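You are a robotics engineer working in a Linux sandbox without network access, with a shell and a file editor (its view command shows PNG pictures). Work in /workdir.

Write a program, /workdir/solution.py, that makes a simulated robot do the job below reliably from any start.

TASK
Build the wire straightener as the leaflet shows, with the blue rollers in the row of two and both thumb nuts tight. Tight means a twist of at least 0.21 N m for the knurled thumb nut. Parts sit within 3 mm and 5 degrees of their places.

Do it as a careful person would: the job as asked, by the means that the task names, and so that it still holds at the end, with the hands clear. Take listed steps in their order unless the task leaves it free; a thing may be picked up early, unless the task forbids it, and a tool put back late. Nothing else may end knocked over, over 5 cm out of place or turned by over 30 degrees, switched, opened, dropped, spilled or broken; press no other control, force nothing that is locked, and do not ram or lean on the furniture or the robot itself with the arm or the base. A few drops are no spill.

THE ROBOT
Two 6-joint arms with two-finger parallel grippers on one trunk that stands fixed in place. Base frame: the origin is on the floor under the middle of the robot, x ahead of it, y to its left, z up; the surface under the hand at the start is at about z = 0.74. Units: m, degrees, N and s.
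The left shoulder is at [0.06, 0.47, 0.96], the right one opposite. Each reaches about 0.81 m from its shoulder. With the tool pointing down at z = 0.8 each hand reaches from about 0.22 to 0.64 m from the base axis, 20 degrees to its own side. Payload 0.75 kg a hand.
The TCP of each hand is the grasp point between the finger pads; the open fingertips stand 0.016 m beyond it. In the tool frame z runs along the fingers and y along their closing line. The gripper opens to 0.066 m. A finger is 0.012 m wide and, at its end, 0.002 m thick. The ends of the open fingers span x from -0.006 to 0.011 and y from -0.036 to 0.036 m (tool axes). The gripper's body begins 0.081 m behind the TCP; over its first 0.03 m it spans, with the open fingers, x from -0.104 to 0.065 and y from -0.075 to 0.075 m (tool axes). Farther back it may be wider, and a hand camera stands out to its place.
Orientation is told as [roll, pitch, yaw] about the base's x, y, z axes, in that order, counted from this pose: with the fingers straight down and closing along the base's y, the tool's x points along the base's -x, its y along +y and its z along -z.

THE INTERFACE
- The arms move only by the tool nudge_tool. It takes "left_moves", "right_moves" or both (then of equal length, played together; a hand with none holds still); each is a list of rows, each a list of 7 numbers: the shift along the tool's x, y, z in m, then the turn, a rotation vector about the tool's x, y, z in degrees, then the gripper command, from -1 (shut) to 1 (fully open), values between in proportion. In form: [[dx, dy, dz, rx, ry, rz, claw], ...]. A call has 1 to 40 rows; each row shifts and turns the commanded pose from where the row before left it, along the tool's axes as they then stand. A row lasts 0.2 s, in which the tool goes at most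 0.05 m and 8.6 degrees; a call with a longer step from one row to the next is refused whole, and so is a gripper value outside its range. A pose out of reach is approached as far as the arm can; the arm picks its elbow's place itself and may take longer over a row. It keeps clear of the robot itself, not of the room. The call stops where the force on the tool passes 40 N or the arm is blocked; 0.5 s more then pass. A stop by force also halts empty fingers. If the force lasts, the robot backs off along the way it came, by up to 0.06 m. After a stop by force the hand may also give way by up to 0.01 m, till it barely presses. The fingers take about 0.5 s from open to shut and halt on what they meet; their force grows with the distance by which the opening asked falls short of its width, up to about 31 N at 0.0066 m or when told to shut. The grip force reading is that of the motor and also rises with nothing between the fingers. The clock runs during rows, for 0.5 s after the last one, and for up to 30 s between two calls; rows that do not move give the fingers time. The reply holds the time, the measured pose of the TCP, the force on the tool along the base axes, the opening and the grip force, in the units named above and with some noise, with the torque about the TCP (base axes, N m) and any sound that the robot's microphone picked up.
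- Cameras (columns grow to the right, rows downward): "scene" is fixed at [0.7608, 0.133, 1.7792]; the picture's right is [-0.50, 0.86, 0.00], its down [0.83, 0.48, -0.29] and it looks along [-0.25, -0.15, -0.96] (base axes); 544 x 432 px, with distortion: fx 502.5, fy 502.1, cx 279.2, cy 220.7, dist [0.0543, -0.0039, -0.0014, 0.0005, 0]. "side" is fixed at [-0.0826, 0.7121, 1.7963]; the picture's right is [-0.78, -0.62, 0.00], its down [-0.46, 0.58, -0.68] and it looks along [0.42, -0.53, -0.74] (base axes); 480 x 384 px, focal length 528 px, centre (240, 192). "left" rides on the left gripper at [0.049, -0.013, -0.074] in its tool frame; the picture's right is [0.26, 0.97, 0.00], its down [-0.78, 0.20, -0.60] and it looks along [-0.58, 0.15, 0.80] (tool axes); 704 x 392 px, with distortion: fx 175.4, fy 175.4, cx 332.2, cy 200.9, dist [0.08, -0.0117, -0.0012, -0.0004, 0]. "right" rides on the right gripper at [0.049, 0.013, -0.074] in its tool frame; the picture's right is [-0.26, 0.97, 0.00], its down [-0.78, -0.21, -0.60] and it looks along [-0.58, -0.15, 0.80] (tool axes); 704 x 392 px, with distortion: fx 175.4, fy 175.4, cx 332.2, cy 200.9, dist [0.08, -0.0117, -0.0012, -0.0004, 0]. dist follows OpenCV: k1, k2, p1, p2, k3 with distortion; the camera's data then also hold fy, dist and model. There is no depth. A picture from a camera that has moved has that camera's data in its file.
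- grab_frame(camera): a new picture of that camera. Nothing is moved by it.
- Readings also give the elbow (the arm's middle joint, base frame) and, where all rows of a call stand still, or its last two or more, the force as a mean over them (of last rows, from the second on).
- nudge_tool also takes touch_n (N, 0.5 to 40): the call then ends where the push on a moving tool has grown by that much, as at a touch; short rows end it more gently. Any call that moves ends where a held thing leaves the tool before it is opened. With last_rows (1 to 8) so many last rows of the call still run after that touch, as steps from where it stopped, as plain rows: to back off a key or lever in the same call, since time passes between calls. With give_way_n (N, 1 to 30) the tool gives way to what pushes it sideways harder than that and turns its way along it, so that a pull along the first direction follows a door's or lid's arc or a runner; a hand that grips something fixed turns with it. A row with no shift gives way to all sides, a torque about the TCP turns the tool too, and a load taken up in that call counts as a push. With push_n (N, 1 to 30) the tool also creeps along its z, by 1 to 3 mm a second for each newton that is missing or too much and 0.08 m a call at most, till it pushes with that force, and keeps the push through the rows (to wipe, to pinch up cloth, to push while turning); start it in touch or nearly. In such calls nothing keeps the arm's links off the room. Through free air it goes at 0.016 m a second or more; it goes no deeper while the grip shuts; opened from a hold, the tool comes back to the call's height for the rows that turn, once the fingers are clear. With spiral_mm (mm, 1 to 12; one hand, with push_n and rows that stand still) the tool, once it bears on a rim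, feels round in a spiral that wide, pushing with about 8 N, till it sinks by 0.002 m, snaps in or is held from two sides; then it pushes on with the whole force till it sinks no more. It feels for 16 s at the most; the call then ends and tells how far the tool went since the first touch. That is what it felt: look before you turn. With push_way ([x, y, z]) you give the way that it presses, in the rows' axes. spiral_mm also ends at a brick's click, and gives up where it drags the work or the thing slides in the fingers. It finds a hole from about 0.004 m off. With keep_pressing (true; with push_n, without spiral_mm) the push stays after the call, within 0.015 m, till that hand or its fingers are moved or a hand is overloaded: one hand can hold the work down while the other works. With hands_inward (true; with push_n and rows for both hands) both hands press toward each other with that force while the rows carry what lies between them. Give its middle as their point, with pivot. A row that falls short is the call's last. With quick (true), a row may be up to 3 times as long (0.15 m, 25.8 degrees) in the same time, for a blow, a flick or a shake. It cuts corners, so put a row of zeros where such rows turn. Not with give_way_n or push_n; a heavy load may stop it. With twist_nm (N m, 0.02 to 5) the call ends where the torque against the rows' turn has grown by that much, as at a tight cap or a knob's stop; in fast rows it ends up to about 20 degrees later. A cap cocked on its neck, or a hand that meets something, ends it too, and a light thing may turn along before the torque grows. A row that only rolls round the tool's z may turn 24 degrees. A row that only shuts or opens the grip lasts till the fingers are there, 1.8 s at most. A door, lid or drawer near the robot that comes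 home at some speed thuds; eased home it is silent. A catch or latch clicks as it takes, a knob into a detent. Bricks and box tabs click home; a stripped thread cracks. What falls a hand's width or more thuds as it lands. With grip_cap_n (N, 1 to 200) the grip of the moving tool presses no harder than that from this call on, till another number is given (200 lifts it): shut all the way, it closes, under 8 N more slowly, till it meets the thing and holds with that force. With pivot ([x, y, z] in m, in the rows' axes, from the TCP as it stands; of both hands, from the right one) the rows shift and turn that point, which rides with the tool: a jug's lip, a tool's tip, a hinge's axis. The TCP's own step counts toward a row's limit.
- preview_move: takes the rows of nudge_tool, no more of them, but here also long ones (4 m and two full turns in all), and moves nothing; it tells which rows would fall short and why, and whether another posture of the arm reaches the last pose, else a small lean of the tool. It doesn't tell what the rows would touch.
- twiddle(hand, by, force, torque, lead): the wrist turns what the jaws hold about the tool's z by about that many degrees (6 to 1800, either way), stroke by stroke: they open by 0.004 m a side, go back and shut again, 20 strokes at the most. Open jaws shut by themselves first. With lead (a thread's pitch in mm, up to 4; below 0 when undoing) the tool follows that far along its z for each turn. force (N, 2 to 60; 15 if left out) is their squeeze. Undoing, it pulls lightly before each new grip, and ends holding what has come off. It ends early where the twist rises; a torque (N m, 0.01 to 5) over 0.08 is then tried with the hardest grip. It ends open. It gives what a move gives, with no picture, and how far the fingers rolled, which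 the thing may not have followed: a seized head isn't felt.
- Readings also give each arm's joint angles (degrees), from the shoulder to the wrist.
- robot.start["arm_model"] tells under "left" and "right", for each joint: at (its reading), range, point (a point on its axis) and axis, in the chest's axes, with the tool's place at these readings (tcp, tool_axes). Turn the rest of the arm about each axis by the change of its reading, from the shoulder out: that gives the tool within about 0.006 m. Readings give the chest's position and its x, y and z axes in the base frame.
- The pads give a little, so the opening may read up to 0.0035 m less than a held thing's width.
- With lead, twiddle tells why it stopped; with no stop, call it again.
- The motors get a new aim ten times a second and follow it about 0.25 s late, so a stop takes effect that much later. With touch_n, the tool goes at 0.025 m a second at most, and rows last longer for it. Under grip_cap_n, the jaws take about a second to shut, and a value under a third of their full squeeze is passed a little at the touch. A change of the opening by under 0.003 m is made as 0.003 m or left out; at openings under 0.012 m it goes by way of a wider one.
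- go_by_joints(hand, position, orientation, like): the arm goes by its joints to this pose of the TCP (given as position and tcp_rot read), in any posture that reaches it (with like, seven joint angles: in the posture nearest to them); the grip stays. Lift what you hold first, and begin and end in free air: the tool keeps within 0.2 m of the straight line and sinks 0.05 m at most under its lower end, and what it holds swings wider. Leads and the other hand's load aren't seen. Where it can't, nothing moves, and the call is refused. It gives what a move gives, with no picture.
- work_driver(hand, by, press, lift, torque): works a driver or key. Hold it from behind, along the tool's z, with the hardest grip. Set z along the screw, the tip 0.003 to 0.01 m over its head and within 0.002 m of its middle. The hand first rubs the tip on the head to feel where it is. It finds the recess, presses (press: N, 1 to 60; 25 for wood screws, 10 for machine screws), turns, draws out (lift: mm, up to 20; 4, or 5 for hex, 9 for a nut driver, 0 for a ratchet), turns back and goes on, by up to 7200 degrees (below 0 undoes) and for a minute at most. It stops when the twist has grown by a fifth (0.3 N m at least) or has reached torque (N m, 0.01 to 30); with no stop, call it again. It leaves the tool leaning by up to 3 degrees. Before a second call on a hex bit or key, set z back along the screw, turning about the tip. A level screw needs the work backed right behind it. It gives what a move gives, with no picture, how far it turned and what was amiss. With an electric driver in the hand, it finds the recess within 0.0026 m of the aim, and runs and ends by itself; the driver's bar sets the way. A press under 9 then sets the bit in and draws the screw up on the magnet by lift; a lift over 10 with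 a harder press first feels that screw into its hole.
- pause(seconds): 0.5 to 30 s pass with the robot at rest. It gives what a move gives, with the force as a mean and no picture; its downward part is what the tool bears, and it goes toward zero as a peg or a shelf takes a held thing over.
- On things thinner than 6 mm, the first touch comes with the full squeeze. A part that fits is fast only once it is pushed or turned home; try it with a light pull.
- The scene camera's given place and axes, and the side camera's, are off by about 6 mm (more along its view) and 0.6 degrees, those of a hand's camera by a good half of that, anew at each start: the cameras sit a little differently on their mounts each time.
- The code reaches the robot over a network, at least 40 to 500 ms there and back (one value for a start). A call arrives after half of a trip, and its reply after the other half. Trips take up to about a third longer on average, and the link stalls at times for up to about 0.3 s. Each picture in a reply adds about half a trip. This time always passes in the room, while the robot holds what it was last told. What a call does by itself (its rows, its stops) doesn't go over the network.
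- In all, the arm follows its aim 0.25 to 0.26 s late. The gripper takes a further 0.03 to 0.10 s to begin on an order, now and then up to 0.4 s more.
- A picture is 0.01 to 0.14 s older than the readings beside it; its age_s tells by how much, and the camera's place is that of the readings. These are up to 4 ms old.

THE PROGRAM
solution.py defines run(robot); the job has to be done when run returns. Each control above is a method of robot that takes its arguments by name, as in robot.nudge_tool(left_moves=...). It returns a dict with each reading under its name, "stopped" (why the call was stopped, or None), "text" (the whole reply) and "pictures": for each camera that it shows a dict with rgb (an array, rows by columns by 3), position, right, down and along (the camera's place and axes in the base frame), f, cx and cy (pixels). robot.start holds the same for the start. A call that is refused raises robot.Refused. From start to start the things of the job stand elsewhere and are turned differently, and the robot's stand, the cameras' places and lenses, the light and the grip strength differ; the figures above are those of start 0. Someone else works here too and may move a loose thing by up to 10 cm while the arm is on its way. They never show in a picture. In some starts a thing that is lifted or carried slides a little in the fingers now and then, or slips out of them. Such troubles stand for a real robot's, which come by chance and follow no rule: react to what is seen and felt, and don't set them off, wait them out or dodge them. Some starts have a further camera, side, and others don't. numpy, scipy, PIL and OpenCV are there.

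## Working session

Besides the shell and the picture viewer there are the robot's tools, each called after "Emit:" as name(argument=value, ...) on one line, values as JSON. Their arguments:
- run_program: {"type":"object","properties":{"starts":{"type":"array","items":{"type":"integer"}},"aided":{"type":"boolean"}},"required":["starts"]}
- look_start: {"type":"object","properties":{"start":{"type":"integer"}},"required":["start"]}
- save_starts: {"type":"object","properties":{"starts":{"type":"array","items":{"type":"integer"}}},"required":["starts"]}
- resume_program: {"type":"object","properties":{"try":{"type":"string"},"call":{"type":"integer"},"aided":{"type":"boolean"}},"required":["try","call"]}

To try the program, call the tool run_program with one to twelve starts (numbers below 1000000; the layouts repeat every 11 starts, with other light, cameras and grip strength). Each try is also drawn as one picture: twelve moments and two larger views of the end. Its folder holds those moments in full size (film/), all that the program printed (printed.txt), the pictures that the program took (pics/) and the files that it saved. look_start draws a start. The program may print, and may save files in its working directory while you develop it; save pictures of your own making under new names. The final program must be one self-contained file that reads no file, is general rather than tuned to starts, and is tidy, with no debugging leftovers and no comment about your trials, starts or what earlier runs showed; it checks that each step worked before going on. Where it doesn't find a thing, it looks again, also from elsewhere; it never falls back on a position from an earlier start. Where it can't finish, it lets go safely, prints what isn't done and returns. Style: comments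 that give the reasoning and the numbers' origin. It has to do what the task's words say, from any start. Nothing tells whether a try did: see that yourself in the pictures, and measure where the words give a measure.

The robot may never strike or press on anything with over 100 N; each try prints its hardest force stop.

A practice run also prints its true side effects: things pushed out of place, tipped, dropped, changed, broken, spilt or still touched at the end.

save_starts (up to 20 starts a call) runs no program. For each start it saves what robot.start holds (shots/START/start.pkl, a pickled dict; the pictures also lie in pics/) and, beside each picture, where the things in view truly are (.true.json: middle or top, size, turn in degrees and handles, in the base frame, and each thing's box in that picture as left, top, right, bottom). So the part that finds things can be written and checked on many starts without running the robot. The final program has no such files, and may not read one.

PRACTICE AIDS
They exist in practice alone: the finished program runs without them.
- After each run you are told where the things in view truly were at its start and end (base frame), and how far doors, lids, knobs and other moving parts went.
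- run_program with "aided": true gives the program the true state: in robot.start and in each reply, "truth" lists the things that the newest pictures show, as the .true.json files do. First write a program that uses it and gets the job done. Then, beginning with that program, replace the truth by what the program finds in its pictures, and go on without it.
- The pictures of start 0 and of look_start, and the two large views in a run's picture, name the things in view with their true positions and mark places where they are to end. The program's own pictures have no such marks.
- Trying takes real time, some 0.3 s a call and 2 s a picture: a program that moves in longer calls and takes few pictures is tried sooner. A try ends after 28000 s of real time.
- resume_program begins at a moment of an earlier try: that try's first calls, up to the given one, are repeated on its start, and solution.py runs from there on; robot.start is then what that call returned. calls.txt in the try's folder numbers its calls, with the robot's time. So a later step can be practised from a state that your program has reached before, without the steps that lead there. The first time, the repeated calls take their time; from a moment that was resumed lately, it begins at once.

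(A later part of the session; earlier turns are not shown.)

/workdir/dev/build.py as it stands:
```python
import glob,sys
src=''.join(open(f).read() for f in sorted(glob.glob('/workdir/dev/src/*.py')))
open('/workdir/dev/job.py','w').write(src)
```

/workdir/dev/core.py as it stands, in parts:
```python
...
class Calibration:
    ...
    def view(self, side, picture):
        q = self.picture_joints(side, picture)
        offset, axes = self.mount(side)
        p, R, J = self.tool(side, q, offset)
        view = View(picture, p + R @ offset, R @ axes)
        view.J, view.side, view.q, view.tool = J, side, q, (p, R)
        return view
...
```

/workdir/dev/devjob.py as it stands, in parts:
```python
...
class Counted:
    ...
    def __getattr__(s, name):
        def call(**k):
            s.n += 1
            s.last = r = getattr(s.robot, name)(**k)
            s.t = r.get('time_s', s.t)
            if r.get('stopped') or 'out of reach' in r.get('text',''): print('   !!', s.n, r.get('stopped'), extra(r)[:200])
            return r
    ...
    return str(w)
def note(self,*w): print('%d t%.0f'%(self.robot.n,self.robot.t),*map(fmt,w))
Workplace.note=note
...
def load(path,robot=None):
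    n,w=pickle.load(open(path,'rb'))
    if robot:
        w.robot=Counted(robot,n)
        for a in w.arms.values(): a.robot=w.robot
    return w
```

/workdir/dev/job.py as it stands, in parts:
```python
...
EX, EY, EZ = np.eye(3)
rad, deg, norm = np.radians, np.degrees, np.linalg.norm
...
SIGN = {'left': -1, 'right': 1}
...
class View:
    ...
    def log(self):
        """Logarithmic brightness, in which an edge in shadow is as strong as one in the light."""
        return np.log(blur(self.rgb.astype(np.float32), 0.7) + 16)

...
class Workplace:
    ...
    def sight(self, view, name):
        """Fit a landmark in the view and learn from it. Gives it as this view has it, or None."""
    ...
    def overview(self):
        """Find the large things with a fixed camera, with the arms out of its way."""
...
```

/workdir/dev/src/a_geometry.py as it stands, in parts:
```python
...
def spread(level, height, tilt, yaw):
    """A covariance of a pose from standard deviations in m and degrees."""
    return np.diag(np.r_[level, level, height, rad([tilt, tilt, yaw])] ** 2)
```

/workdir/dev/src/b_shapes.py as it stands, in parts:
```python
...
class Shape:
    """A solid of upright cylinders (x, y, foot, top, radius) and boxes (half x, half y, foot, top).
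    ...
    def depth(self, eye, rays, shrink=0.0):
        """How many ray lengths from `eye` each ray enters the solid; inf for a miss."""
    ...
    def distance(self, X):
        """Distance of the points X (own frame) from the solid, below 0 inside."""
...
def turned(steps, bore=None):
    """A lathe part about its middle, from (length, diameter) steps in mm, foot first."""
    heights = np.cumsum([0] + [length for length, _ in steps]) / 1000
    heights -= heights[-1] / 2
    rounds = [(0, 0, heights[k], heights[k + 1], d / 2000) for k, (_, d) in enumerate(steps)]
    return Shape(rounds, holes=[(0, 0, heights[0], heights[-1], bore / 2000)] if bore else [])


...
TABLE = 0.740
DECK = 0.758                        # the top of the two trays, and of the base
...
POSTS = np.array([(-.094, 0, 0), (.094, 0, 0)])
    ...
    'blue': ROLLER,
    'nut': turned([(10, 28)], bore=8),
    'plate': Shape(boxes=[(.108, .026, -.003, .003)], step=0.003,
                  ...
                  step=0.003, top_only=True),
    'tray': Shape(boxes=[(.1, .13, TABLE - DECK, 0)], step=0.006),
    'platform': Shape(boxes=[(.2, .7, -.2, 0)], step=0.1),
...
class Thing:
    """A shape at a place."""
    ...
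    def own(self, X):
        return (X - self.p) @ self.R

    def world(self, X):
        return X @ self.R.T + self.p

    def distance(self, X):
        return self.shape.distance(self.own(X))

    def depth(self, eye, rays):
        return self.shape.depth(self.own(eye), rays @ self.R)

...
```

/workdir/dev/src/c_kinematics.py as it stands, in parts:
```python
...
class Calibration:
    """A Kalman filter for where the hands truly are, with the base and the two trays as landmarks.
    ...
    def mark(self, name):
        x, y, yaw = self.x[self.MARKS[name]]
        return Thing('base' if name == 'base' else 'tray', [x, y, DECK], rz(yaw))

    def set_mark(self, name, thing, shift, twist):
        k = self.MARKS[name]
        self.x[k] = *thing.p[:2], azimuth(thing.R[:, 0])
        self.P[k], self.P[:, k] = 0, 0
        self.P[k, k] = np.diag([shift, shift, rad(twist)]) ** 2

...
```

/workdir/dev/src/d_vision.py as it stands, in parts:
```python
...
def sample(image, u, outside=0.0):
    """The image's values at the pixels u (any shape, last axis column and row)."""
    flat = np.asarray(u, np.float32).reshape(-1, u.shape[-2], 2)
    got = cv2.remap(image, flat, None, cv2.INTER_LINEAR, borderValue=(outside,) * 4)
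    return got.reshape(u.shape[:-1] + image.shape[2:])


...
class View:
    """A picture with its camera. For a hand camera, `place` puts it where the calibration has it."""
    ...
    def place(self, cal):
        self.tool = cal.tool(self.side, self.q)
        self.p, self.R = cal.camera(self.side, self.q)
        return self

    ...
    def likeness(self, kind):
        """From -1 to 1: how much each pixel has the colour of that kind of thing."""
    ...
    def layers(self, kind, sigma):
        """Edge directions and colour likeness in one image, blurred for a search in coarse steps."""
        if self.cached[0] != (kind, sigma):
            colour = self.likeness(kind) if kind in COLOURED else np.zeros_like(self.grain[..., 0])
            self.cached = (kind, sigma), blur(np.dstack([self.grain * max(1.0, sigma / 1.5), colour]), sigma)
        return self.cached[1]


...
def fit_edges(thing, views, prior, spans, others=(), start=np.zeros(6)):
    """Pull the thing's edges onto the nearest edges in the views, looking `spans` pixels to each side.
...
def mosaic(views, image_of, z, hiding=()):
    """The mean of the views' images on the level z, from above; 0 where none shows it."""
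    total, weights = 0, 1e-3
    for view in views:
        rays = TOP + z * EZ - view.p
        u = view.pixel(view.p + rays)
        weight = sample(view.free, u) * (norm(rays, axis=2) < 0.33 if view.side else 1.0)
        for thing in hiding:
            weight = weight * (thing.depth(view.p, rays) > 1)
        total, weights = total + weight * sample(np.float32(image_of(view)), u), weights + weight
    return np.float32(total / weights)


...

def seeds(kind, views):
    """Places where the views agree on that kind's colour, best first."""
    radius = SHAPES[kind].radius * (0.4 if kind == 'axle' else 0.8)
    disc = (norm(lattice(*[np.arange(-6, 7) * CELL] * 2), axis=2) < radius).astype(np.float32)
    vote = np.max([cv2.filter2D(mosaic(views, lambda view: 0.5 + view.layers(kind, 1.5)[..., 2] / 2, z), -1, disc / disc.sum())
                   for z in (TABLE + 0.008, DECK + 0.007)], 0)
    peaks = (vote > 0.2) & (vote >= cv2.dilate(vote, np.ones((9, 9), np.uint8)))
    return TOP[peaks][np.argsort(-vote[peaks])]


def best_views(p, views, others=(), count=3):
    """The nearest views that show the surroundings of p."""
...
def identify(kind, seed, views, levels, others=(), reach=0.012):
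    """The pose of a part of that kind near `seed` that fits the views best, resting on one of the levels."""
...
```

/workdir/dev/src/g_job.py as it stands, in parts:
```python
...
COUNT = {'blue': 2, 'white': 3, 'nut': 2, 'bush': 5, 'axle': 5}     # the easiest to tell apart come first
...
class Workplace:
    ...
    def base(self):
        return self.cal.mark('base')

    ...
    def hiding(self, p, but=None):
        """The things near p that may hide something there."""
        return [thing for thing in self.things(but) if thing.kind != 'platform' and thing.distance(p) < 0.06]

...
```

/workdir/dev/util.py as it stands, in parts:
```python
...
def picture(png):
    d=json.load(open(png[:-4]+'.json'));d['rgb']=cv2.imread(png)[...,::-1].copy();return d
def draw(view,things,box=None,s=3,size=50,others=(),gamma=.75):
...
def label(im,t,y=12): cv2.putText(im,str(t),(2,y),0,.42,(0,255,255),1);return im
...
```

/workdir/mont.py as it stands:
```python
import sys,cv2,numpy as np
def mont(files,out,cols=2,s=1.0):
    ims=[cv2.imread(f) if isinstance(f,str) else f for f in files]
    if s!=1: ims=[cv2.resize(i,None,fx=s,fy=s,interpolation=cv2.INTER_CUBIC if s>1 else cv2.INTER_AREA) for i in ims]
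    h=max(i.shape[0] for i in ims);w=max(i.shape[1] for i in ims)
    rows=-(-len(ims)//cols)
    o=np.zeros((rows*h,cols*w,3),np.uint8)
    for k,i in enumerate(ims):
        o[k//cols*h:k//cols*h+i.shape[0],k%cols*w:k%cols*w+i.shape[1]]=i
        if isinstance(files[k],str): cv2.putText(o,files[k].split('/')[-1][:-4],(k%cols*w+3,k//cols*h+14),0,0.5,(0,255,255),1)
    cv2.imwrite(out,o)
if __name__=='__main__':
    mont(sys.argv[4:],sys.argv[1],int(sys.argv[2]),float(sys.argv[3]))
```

```bash
cd /workdir/dev; python3 - <<'E'
s=open('devjob.py').read()
s=s.replace("LOG=[]\n","LOG=[]\nOUT=[None]\ndef say(*w):\n    if OUT[0] is None: return print(*w)\n    print(*w,file=OUT[0],flush=True)\n",1)
s=s.replace("print('   !!'","say('   !!'").replace("def note(self,*w): print(","def note(self,*w): say(")
open('devjob.py','w').write(s)
E
cat >> util.py <<'E'
import devjob
from devjob import load
np.set_printoptions(suppress=True,linewidth=200,precision=1)
class Off:
    n=0;t=0
def views_of(run,cal=None,keep=lambda l:True):
    L=pickle.load(open(f'/workdir/runs/{run}/log.pkl','rb'));F=sorted(f for f in glob.glob(f'/workdir/runs/{run}/pics/*.png') if not os.path.basename(f).startswith('000') and f.endswith(('left.png','right.png')))
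    V=[]
    for l,f in zip(L,F[-len(L):]):
        if not keep(l): continue
        c=cal
        if c is None: c=Calibration();c.x=l['x']
        v=View(picture(f),l['side'],l['gap']).place(c);v.n,v.truth,v.file,v.logged=l['n'],l['truth'],f,l;V.append(v)
    return V
KIND={'steel axle':'axle','flanged bronze bush':'bush','white guide roller':'white','blue guide roller':'blue','straightener base':'base'}
STARTS=[11,1,13,3,26,27,6,29,8,9,10]
E
cat > r1.py <<'E'
from util import *
from scipy.optimize import minimize
# replay with base only, then fit tray sizes
for s in (1,13,3,9):
    run=f'015_start{s}';w=load(f'../runs/{run}/overview.pkl');w.robot=Off();w.note=lambda *a:None
    V=views_of(run,w.cal)
    for v in V:
        if v.n in (5,7,9,11,13,48,50,52,54,56): w.sight(v,'base')
    for side in SIGN:
        vs=[v.place(w.cal) for v in V if v.side==side and v.n>13 and not 47<v.n<57];t=load(f'../runs/{run}/end.pkl').cal.mark(side);res=[]
        for a in (.094,.095,.096,.097,.098,.099,.1,.101):
          for b in ((.129,.13,.131) if side=='left' else (.126,.128,.13,.132)):
            if side=='left' and a<.099: continue
            th=Thing('tray',t.p,t.R,Shape(boxes=[(a,b,-.018,0)],step=.008,top_only=True));x,C,met,n=fit_edges(th,vs,spread(.005,.003,1,1),[4,2,2]);res.append((met/n,a,b,x[2]*1e3))
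        print(s,side,['%.2f %.3f %.3f z%.1f'%r for r in sorted(res)[::-1][:3]])
E
python3 r1.py; ls ../runs/015_start1/pics/*.png | wc -l; cd ..; ls runs/015_start1/pics | grep png | tr '\n' ' '
```

```text
1 left ['0.65 0.101 0.131 z-1.0', '0.64 0.101 0.130 z-1.1', '0.60 0.100 0.131 z-2.4']
1 right ['0.48 0.101 0.130 z0.9', '0.43 0.100 0.130 z0.7', '0.42 0.101 0.128 z2.4']
13 left ['0.61 0.100 0.130 z0.9', '0.60 0.100 0.131 z-0.8', '0.59 0.100 0.129 z1.3']
13 right ['0.52 0.101 0.130 z1.1', '0.46 0.100 0.130 z1.2', '0.46 0.101 0.128 z3.3']
3 left ['0.55 0.101 0.130 z0.8', '0.55 0.100 0.130 z1.0', '0.55 0.100 0.131 z0.6']
3 right ['0.54 0.099 0.130 z0.6', '0.51 0.100 0.130 z0.6', '0.51 0.101 0.130 z0.7']
9 left ['0.76 0.101 0.131 z-1.3', '0.75 0.101 0.130 z-0.3', '0.74 0.100 0.131 z-1.5']
9 right ['0.45 0.100 0.130 z2.3', '0.44 0.101 0.130 z2.4', '0.39 0.101 0.132 z0.3']
43
000_left.png 000_right.png 000_scene.png 000_side.png 004_scene.png 007_right.png 009_right.png 012_right.png 015_right.png 017_right.png 020_right.png 022_right.png 024_right.png 027_right.png 030_right.png 032_right.png 035_right.png 037_right.png 040_right.png 042_right.png 045_right.png 047_right.png 050_right.png 052_right.png 055_right.png 057_right.png 061_left.png 064_left.png 066_left.png 069_left.png 071_left.png 074_left.png 076_left.png 078_left.png 081_left.png 083_left.png 085_left.png 088_left.png 090_left.png 092_left.png 095_left.png 097_left.png 099_left.png 
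```

```bash
cd /workdir/dev; cat > r2.py <<'E'
from util import *
s=3;run=f'015_start{s}';w=load(f'../runs/{run}/overview.pkl');w.robot=Off();w.note=lambda *a:None
V=views_of(run,w.cal)
for v in V:
    if v.n in (5,7,9,11,13,48,50,52,54,56): w.sight(v,'base')
N={v.n:v.place(w.cal) for v in V};t=load(f'../runs/{run}/end.pkl').cal.mark('right')
ims=[label(draw(N[n],[t],box=(0,0,704,290),s=1.15),n) for n in (25,27,31,33,39,41,43,45)]
mont(ims,'../v/m.png',2)
E
python3 r2.py
```

```text
(no output)
```

View /workdir/v/m.png

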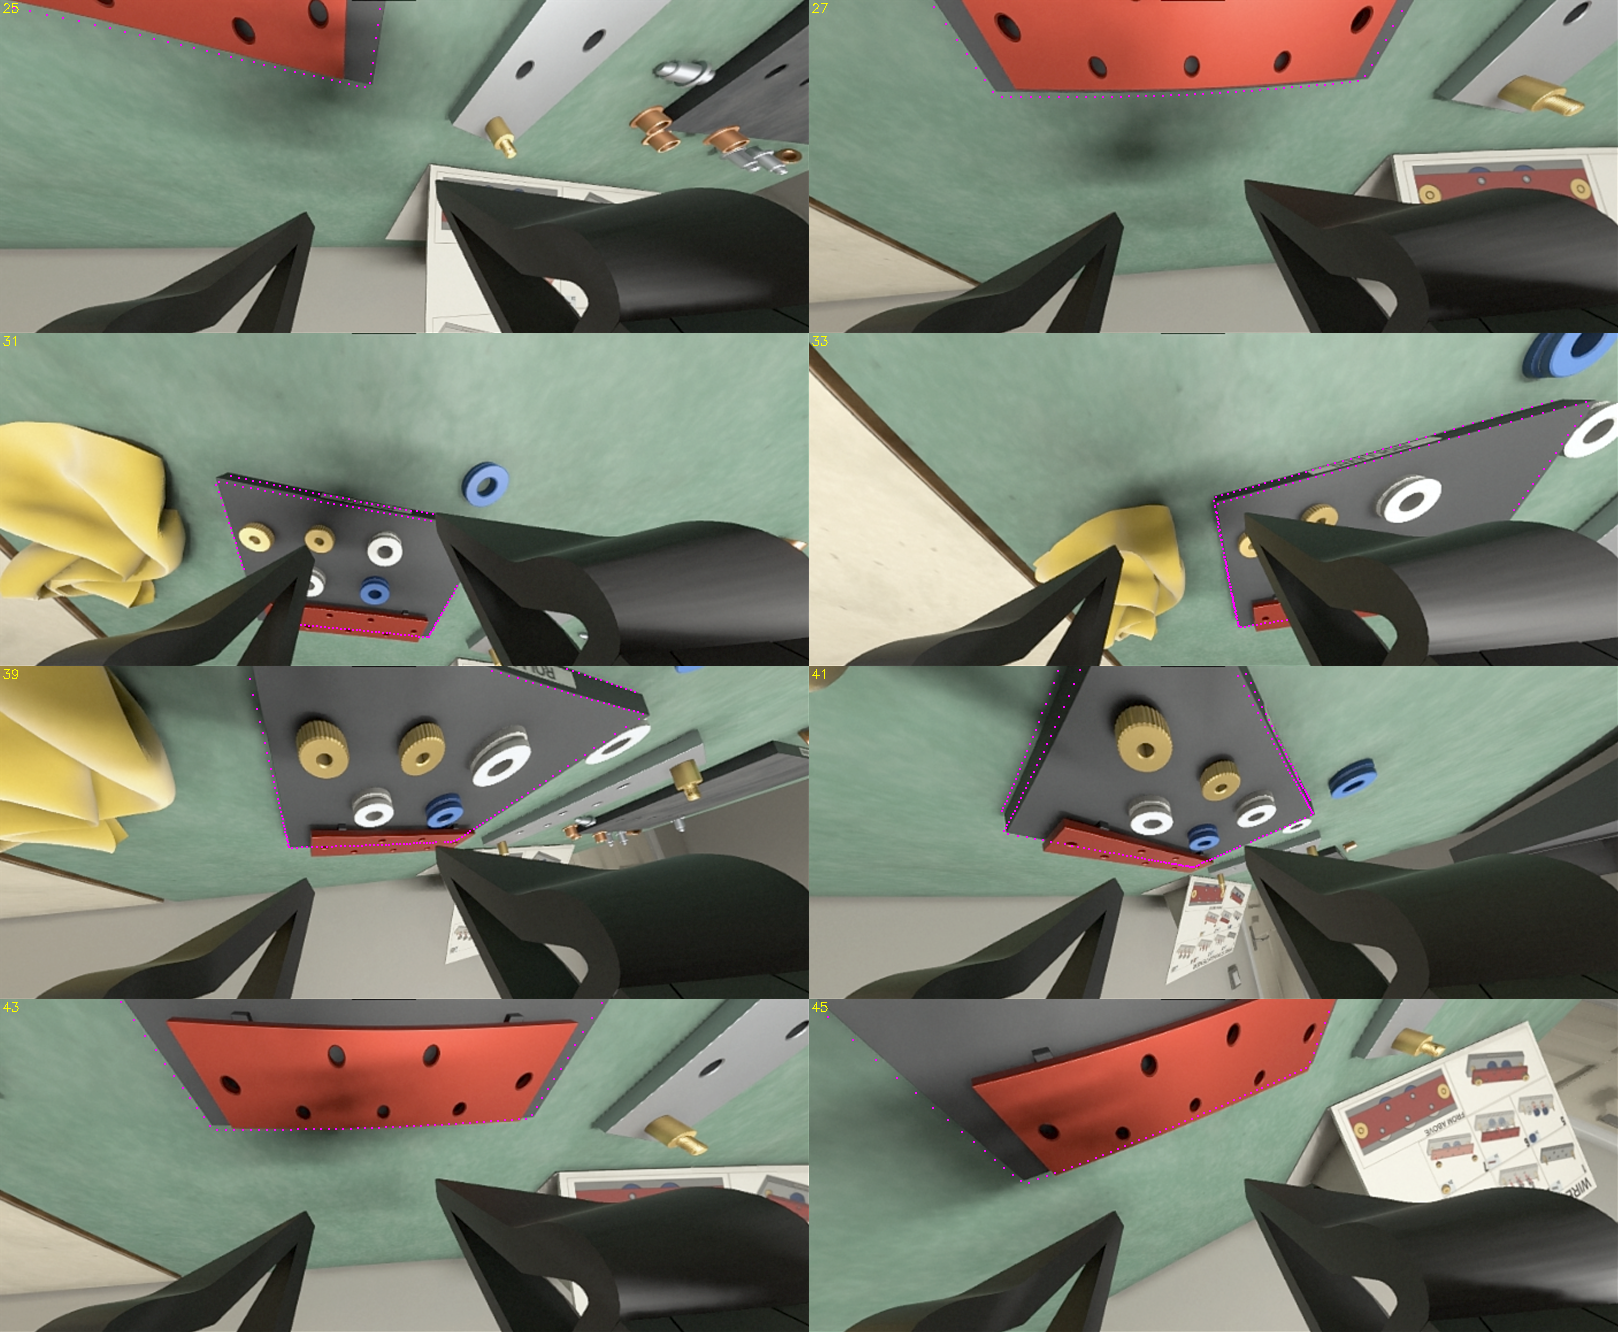

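```bash
cd /workdir/dev; python3 - <<'E'
s=open('src/d_vision.py').read()
s=s.replace("def seeds(kind, views):","def seeds(kind, views, hiding):")
a=s.index("    vote = np.max([cv2.filter2D(mosaic");b=s.index("    peaks = (vote")
s=s[:a]+'''    votes = [mosaic(views, lambda view: 0.5 + view.layers(kind, 1.5)[..., 2] / 2, z, hiding) for z in (TABLE + 0.008, DECK + 0.007)]
    vote = cv2.filter2D(np.dstack(votes), -1, disc / disc.sum()).max(2)
'''+s[b:]
s=s.replace('''        weight = sample(view.free, u) * (norm(rays, axis=2) < 0.33 if view.side else 1.0)
        for thing in hiding:
            weight = weight * (thing.depth(view.p, rays) > 1)
''','''        weight = sample(view.free, u) * (norm(rays, axis=2) < 0.3 if view.side else True)
        for thing in hiding:
            weight[weight > 0] = thing.depth(view.p, rays[weight > 0]) > 1
''')
open('src/d_vision.py','w').write(s)
s=open('src/b_shapes.py').read()
s=s.replace("turned([(10, 28)], bore=8)","turned([(12, 28)], bore=8)")
open('src/b_shapes.py','w').write(s)
E
cat >> src/g_job.py <<'E'

    def levels(self, kind, p):
        """The heights on which a part near p may stand."""
        edge = min(thing.distance(np.r_[p[:2], DECK - 0.0001]) - 0 for thing in self.trays + [self.base])
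        inner = max(min(np.array(thing.shape.boxes[0][:2]) - abs(thing.own(p)[:2])) for thing in self.trays + [self.base])
        return [TABLE] * (inner < 0.015) + [DECK] * (inner > -0.015) + [DECK - 0.012] * (kind == 'axle' and inner > 0.005)

    def recognise(self, views, kinds=COUNT):
        """Add the parts that the views show, and that aren't known yet, to the loose ones."""
        for kind in kinds:
            for seed in seeds(kind, views, self.fixtures[1:2])[:14]:
                known = self.loose + self.built + self.fixtures + [Thing('post', p) for p in self.base.world(POSTS)]
                if any(thing.distance(seed + z * EZ) < 0.002 for thing in known for z in (TABLE + 0.008, DECK + 0.008)):
                    continue
                others = self.hiding(seed + DECK * EZ)
                near = best_views(seed + DECK * EZ, views, others)
                if near:
                    part, edges, colour = identify(kind, seed, near, self.levels(kind, seed), others)
                    good = edges > 0.4 and colour > 0.1 and all(norm(part.p - other.p) > 0.012 for other in self.loose)
                    self.note('part', kind, good, part.p * 1e3, deg(part.tilt), edges, colour)
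                    if good:
                        self.loose.append(part)
E
sed -i "/edge = min(thing.distance(np.r_/d" src/g_job.py
sed -i "s/    'tray': Shape(boxes/    'post': Shape([(0, 0, 0, SHOULDER_OF_POST, .0075), (0, 0, SHOULDER_OF_POST, TOP_OF_POST, .004)]),\n    'tray': Shape(boxes/" src/b_shapes.py
sed -i 's/\[TABLE\] \* (inner < 0.015) + \[DECK\] \* (inner > -0.015) + \[DECK - 0.012\] \* (kind == .axle. and inner > 0.005)/[level for level, may in ((TABLE, inner < 0.015), (DECK, inner > -0.015),\n                                         (DECK - 0.012, kind == "axle" and inner > 0.005)) if may]/' src/g_job.py
cat > r3.py <<'E'
from util import *
def replay(s):
    run=f'015_start{s}';w=load(f'../runs/{run}/overview.pkl');w.robot=Off();w.note=lambda *a:None
    V=views_of(run,w.cal)
    for v in V:
        if v.n in (5,7,9,11,13,48,50,52,54,56): w.sight(v,'base')
    for v in V: v.place(w.cal)
    return w,V
if __name__=='__main__':
  for s in map(int,sys.argv[1:]):
    w,V=replay(s);t0=time.time();T={}
    for v in V:
        for t in v.truth: T[t['name'],tuple(t['centre'])]=t
    T=list(T.values());tb=[t for t in T if 'base' in t['name']][0];off=w.base.p-np.r_[tb['centre'][:2],DECK]
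    e=load(f'../runs/015_start{s}/end.pkl')
    for side in SIGN: w.cal.set_mark(side,e.cal.mark(side),.003,1)
    notes=[];w.note=lambda *a:notes.append(a)
    for side in ('right','left'): w.recognise([v for v in V if v.side==side and not 38<v.n<46])
    print('start',s,'%.0fs'%(time.time()-t0),off*1e3);used=set()
    for _,kind,good,p,tilt,ed,co in notes:
        k=min(range(len(T)),key=lambda k:norm(T[k]['centre']+off-p/1e3));t=T[k];d=p-(t['centre']+off)*1e3
        ok=KIND[t['name']]==kind and norm(d)<10
        if ok and good: used.add(k)
        bad=ok and (abs(tilt-t['tilt'])>8 and abs(180-tilt-t['tilt'])>8 or kind in('axle','bush') and abs(tilt-t['tilt'])>8)
        if good and (not ok or bad or norm(d)>4.5 or ed<.55) or not good and ed>.33: print('  ',kind,good,p if not ok else ('d',d),'%.0f/%s e%.2f c%.2f'%(tilt,t['tilt'] if ok else '-',ed,co))
    print('   missed',[(t['name'][-5:],t['centre'],t['tilt']) for k,t in enumerate(T) if k not in used and t is not tb])
E
(python3 r3.py 11 1 13 3 26 27 > /tmp/a.txt 2>&1 &  python3 r3.py 6 29 8 9 10 > /tmp/b.txt 2>&1; wait); cat /tmp/a.txt /tmp/b.txt
```

```text
start 11 43s [4.4 2.7 0. ]
   white False [585.5 112.8 777.9] 46/- e0.34 c0.89
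   bush True ('d', array([-0.7, -0.6,  0.2])) 0/0 e0.54 c0.93
   bush False [ 587.5 -633.   748.3] 105/- e0.35 c0.56
   bush True [423.4 174.8 767. ] 0/- e0.41 c0.37
   axle False [465.1  82.8 754.2] 70/- e0.34 c0.69
   white False [439.2 339.8 770.4] 16/- e0.35 c0.80
   white True [688.4 -26.  755.3] 42/- e0.51 c0.76
   nut True [416.6 195.9 751.1] 22/- e0.58 c0.36
   nut False [433.5 375.3 763.3] 0/- e0.41 c0.09
   nut False [441.4 265.2 764.8] 30/- e0.45 c-0.04
   nut False [413.4 532.4 754.1] 63/- e0.54 c-0.34
   bush True ('d', array([-5.9, -0.9, -2.4])) 0/0 e0.64 c0.87
   bush True ('d', array([-3.2, -0.3, -1.3])) 0/0 e0.47 c0.84
   bush False [ 536.5 -103.5  769. ] 0/- e0.38 c-0.70
   bush False [707.4 580.3 747.9] 83/- e0.42 c-0.54
   bush False [695.6 537.  752.6] 64/- e0.35 c-0.62
   missed [(' axle', [0.576, 0.393, 0.762], 0), ('oller', [0.532, -0.225, 0.766], 0), (' axle', [0.644, 0.267, 0.762], 0), ('oller', [0.432, -0.269, 0.766], 0), (' axle', [0.641, 0.198, 0.762], 0), ('oller', [0.532, -0.365, 0.766], 0), (' axle', [0.643, 0.39, 0.762], 0), (' axle', [0.673, 0.157, 0.748], 99), (' bush', [0.415, 0.199, 0.75], 0)]
start 1 48s [ 1.8 -3.   0. ]
   white False [ 444.2 -425.3  775.3] 33/- e0.36 c0.75
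   white True [728.9 -14.1 747.3] 41/- e0.52 c0.49
   white True [725.8  38.1 748.4] 41/- e0.57 c0.42
   bush True [ 479.6 -367.4  768.6] 0/- e0.44 c0.18
   axle False [ 727.6 -136.   754.4] 56/- e0.37 c0.76
   axle False [ 726.9 -181.6  755.9] 58/- e0.37 c0.71
   blue False [ 468.4 -194.1  760.1] 41/- e0.42 c0.66
   white True [718.5 -72.5 758.6] 43/- e0.51 c0.43
   white False ('d', array([0.4, 3.5, 3.1])) 47/39 e0.91 c0.92
   missed [(' axle', [0.578, 0.338, 0.768], 0), (' axle', [0.565, 0.388, 0.762], 0), ('oller', [0.523, -0.263, 0.766], 0), (' axle', [0.395, 0.118, 0.748], 99), ('oller', [0.539, -0.373, 0.766], 0), (' axle', [0.672, 0.297, 0.748], 99), (' axle', [0.417, 0.303, 0.762], 0)]
start 13 46s [-7.4 -0.7  0. ]
   white True [ 712.6 -135.6  747.2] 50/- e0.55 c0.48
   bush True [ 589.9 -583.   749.1] 109/- e0.61 c0.81
   bush True [ 453.6 -581.   752.6] 124/- e0.67 c0.85
   bush True [ 689.8 -586.   755.9] 59/- e0.42 c0.21
   bush True [ 315.1 -588.7  754.5] 60/- e0.44 c0.27
   bush False [ 792.9 -579.9  759.2] 59/- e0.49 c0.08
   axle False [710.2 -33.3 754.3] 53/- e0.36 c0.73
   axle False [711.   10.1 753.4] 48/- e0.37 c0.72
   white True [706.1  37.4 755.5] 41/- e0.50 c0.50
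   white False [711.3 187.2 757.3] 47/- e0.36 c0.62
   nut False [604.3 179.8 751.4] 38/- e0.39 c0.25
   nut True [360.8 387.5 754.1] 86/- e0.40 c0.17
   nut False [412.1 305.1 761.9] 0/- e0.45 c0.01
   nut False [486.1 628.7 754.8] 44/- e0.39 c-0.50
   nut False [438.5 629.6 754.8] 45/- e0.46 c-0.52
   nut False [426.9 629.7 754.5] 45/- e0.43 c-0.52
   bush False ('d', array([-0.4,  1.2, -0.1])) 101/100 e0.35 c0.29
   bush False ('d', array([ 1.4, -0.4,  0.6])) 100/100 e0.40 c0.48
   bush False [709.  638.8 749.7] 90/- e0.35 c-0.50
   axle False [709.3 -77.7 755.9] 57/- e0.38 c0.58
   missed [(' axle', [0.633, 0.491, 0.762], 0), (' axle', [0.643, 0.389, 0.762], 0), (' bush', [0.615, 0.183, 0.749], 100), (' axle', [0.548, 0.326, 0.768], 0), (' bush', [0.365, 0.383, 0.749], 100), (' axle', [0.463, 0.492, 0.762], 0), (' axle', [0.565, 0.228, 0.768], 0), (' bush', [0.518, 0.164, 0.749], 100)]
start 3 42s [ 6.6 -4.5  0. ]
   bush True ('d', array([ 2.4,  4.8, -3. ])) 99/100 e0.48 c0.46
   axle True [716.7  32.4 756.1] 49/- e0.48 c0.80
   blue True [ 402.6 -189.7  757.6] 33/- e0.43 c0.64
   white False [442.4 340.  772.8] 25/- e0.38 c0.85
   nut True [655.6 384.3 744.1] 0/- e0.42 c0.19
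   bush True ('d', array([ 1.7, -1. , -2.2])) 0/0 e0.53 c0.89
   axle False [ 588.9 -192.2  765.6] 104/- e0.34 c0.71
   missed [(' axle', [0.418, 0.389, 0.762], 0), (' axle', [0.641, 0.327, 0.762], 0), (' axle', [0.58, 0.394, 0.762], 0), ('oller', [0.531, -0.375, 0.766], 0), (' axle', [0.588, 0.073, 0.748], 99), (' axle', [0.643, 0.273, 0.762], 0), (' bush', [0.644, 0.39, 0.749], 100)]
start 26 41s [ 5.  -0.9  0. ]
   white False [692.8  36.2 754.3] 37/- e0.33 c0.71
   bush True ('d', array([ 1. ,  4.2, -1.5])) 0/0 e0.52 c0.87
   bush True [ 479.4 -627.9  751.6] 132/- e0.67 c0.60
   bush True [ 599.5 -627.8  751.2] 133/- e0.55 c0.15
   white True [698.2 -13.2 751.2] 44/- e0.58 c0.41
   nut True [662.5 273.  747.6] 28/- e0.44 c0.16
   nut False [567.7 392.  768.9] 35/- e0.38 c-0.23
   nut False [436.1 580.9 754.6] 54/- e0.38 c-0.41
   missed [(' axle', [0.64, 0.432, 0.762], 0), (' axle', [0.602, 0.473, 0.748], 99), (' bush', [0.657, 0.274, 0.75], 100), (' axle', [0.652, 0.19, 0.751], 75), (' axle', [0.417, 0.431, 0.762], 0), (' axle', [0.47, 0.442, 0.762], 0)]
start 27 48s [-0.7  5.4  0. ]
   blue True ('d', array([ 4.7, -0.5,  1.9])) 0/0 e0.77 c0.92
   white True [736.   35.2 748.3] 40/- e0.57 c0.49
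   white True [731.  -17.1 749.5] 39/- e0.52 c0.44
   bush False ('d', array([ 0.5, -4.7, -0.1])) 114/100 e0.37 c0.15
   bush False [ 537.7 -480.5  775.5] 57/- e0.45 c0.07
   blue False [ 569.  -224.7  755.2] 57/- e0.62 c0.74
   white True [742.6  89.9 746.3] 39/- e0.55 c0.55
   white True [752.8 136.5 756.6] 46/- e0.41 c0.84
   nut False [453.2 103.5 754.9] 55/- e0.39 c0.23
   nut False [487.3 356.5 749.4] 28/- e0.37 c0.46
   bush False ('d', array([-1.3, -1.5, -0.7])) 99/100 e0.37 c0.69
   bush True ('d', array([-3.8, -0.5,  0.9])) 99/100 e0.54 c0.67
   axle False [718.1 -97.2 754.3] 51/- e0.36 c0.64
   missed [(' axle', [0.561, 0.343, 0.762], 0), (' axle', [0.438, 0.223, 0.748], 99), ('oller', [0.444, -0.362, 0.748], 180), (' axle', [0.713, 0.358, 0.748], 99), ('oller', [0.588, -0.431, 0.766], 0), (' axle', [0.57, 0.03, 0.748], 99), (' bush', [0.455, 0.101, 0.749], 100), (' axle', [0.693, 0.194, 0.762], 0)]
start 6 52s [3.  0.5 0. ]
   white False [699.3  42.7 756.8] 37/- e0.34 c0.67
   white True [ 714.6 -118.5  749.8] 48/- e0.64 c0.50
   white True [704.2  92.2 745.6] 40/- e0.48 c0.55
   bush False [ 619.2 -583.7  756.4] 63/- e0.45 c0.10
   bush True [ 717.3 -583.5  756.1] 62/- e0.48 c0.11
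   bush True [ 474.8 -579.8  752.4] 120/- e0.61 c0.97
   bush True [ 307.6 -586.6  754.4] 61/- e0.48 c0.24
   bush False [ 770.9 -583.6  755.7] 63/- e0.48 c0.07
   axle False [ 531.5 -127.7  779.8] 29/- e0.38 c0.29
   axle True [ 546.5 -122.5  763.2] 49/- e0.41 c0.42
   white False [ 575.  -101.6  758.1] 41/- e0.40 c0.90
   nut False [397.2 308.8 752. ] 38/- e0.35 c0.16
   nut False [464.8 515.  749. ] 90/- e0.40 c0.32
   nut False [406.5 363.5 754.1] 19/- e0.42 c0.08
   nut False [738.3 262.  755.1] 53/- e0.65 c-0.08
   nut False [422.2 632.2 754.4] 44/- e0.43 c-0.47
   nut False [362.2 631.7 754.6] 44/- e0.40 c-0.47
   nut False [313.2 632.3 753.9] 44/- e0.49 c-0.48
   bush False ('d', array([0.3, 5.4, 1.4])) 102/100 e0.40 c0.24
   missed [(' bush', [0.392, 0.306, 0.749], 100), (' axle', [0.575, 0.207, 0.762], 0), ('oller', [0.468, -0.195, 0.766], 0), (' axle', [0.437, 0.148, 0.762], 0), ('oller', [0.43, -0.363, 0.758], 40), (' axle', [0.62, 0.206, 0.762], 0), (' axle', [0.644, 0.267, 0.762], 0)]
start 29 53s [ 5.9 -1.1  0. ]
   white False [ 452.4 -428.5  753. ] 12/- e0.35 c0.89
   bush False [ 607.6 -573.8  757. ] 63/- e0.38 c0.62
   bush True ('d', array([ 1.5,  2.7, -0.2])) 0/0 e0.47 c0.66
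   axle False [ 435.5 -220.7  768.7] 34/- e0.37 c0.63
   blue True [ 399.1 -183.9  757.1] 34/- e0.45 c0.66
   white True [ 581.5 -167.   776.1] 46/- e0.43 c0.32
   nut False [ 549.6 -161.9  769.7] 83/- e0.37 c0.93
   bush False [757.9  95.1 754.3] 53/- e0.62 c-0.46
   axle False [ 443.5 -227.1  771.2] 74/- e0.40 c0.78
   missed [(' axle', [0.386, 0.261, 0.748], 99), ('oller', [0.438, -0.227, 0.766], 0), (' axle', [0.42, 0.205, 0.762], 0), (' axle', [0.572, 0.427, 0.748], 99), ('oller', [0.527, -0.393, 0.766], 0), (' axle', [0.641, 0.229, 0.762], 0), (' axle', [0.644, 0.33, 0.762], 0)]
start 8 47s [-0.9 -2.   0. ]
   blue False ('d', array([-2.8, -1.7,  1.6])) 79/90 e0.38 c0.72
   bush True ('d', array([1. , 1.4, 0.2])) 106/100 e0.43 c0.73
   bush True [ 478.  -433.8  773.3] 24/- e0.55 c0.28
   nut False [401.5 294.6 750.5] 39/- e0.37 c0.12
   bush True ('d', array([-3.7,  2.7, -0.9])) 0/0 e0.61 c0.90
   bush False ('d', array([-3. ,  6.6,  0.1])) 105/100 e0.37 c0.20
   bush False [692.2 571.4 755.3] 61/- e0.35 c-0.45
   axle False [ 538.8 -234.2  771.6] 126/- e0.37 c0.87
   missed [(' axle', [0.644, 0.285, 0.762], 0), (' bush', [0.404, 0.292, 0.749], 100), (' axle', [0.509, 0.111, 0.762], 0), (' axle', [0.552, 0.425, 0.748], 99), ('oller', [0.533, -0.375, 0.766], 0), (' axle', [0.595, 0.393, 0.762], 0), ('oller', [0.532, -0.484, 0.758], 90), (' axle', [0.644, 0.138, 0.762], 0)]
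start 9 49s [-1.2  0.4  0. ]
   white True [723.2 -29.6 756.3] 35/- e0.44 c0.75
   white True [722.6   6.1 756.8] 35/- e0.63 c0.76
   white True [724.5  31.  755.5] 34/- e0.64 c0.68
   bush False [ 596.7 -584.7  750. ] 124/- e0.46 c0.09
   bush True [ 693.9 -587.   758.2] 59/- e0.44 c0.22
   bush True [ 540.7 -585.3  751.4] 123/- e0.45 c0.15
   bush True [ 414.7 -583.9  752.2] 123/- e0.51 c0.13
   axle True [ 537.4 -121.5  766.4] 37/- e0.43 c0.23
   white False ('d', array([-1.8,  5.2,  3.4])) 17/0 e0.65 c0.94
   white False ('d', array([-0.6,  1.2,  1.7])) 5/0 e0.80 c0.96
   white True [572.  -73.5 776.6] 47/- e0.46 c0.60
   white False [734.3 253.6 757.6] 47/- e0.37 c0.88
   nut False [432.9 423.5 763.1] 0/- e0.37 c-0.03
   nut False [298.2 630.7 754.6] 46/- e0.33 c-0.47
   axle True [ 526.7 -121.   772.3] 56/- e0.53 c0.81
   missed [(' axle', [0.429, 0.205, 0.762], 0), ('oller', [0.534, -0.118, 0.766], 0), (' axle', [0.416, 0.483, 0.762], 0), ('oller', [0.472, -0.19, 0.766], 0), (' axle', [0.639, 0.49, 0.762], 0), ('oller', [0.541, -0.289, 0.766], 0), (' axle', [0.636, 0.178, 0.748], 99), (' axle', [0.644, 0.421, 0.762], 0)]
start 10 46s [ 4.3 -0.4  0. ]
   bush False [ 480.6 -419.9  773.7] 30/- e0.48 c-0.03
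   axle False [ 461.3 -283.9  779.5] 29/- e0.38 c0.28
   white True [745.7 186.6 759.3] 74/- e0.47 c0.44
   white True [709.6  26.5 748.2] 41/- e0.63 c0.44
   white True [701.6 176.2 757.9] 48/- e0.41 c0.76
   white False [698.1  67.4 761.2] 49/- e0.38 c0.82
   nut True [441.8 342.9 745.8] 0/- e0.78 c0.39
   missed [(' axle', [0.575, 0.35, 0.768], 0), (' axle', [0.554, 0.106, 0.762], 0), (' bush', [0.636, 0.399, 0.749], 100), ('oller', [0.462, -0.285, 0.766], 0), (' axle', [0.537, 0.395, 0.762], 0), ('oller', [0.529, -0.475, 0.758], 90), (' axle', [0.672, 0.284, 0.748], 99), (' bush', [0.433, 0.342, 0.768], 0), (' axle', [0.639, 0.2, 0.762], 0)]
```

```bash
cd /workdir/dev; cat > r4.py <<'E'
from r3 import *
ims=[]
for s,ns in ((11,(74,29)),(13,(76,21)),(29,(72,31))):
    w,V=replay(s);N={v.n:v for v in V}
    for n,kinds in zip(ns,(('axle','bush','nut'),('white','blue','nut'))):
        v=N[n];ims.append(label(v.rgb[:220,100:600,::-1].copy(),(s,n)))
        ims.append((127*(1+np.dstack([v.likeness(k) for k in kinds]))).astype(np.uint8)[:220,100:600])
mont(ims,'../v/m.png',2,1.4)
E
python3 r4.py
```

```text
(no output)
```

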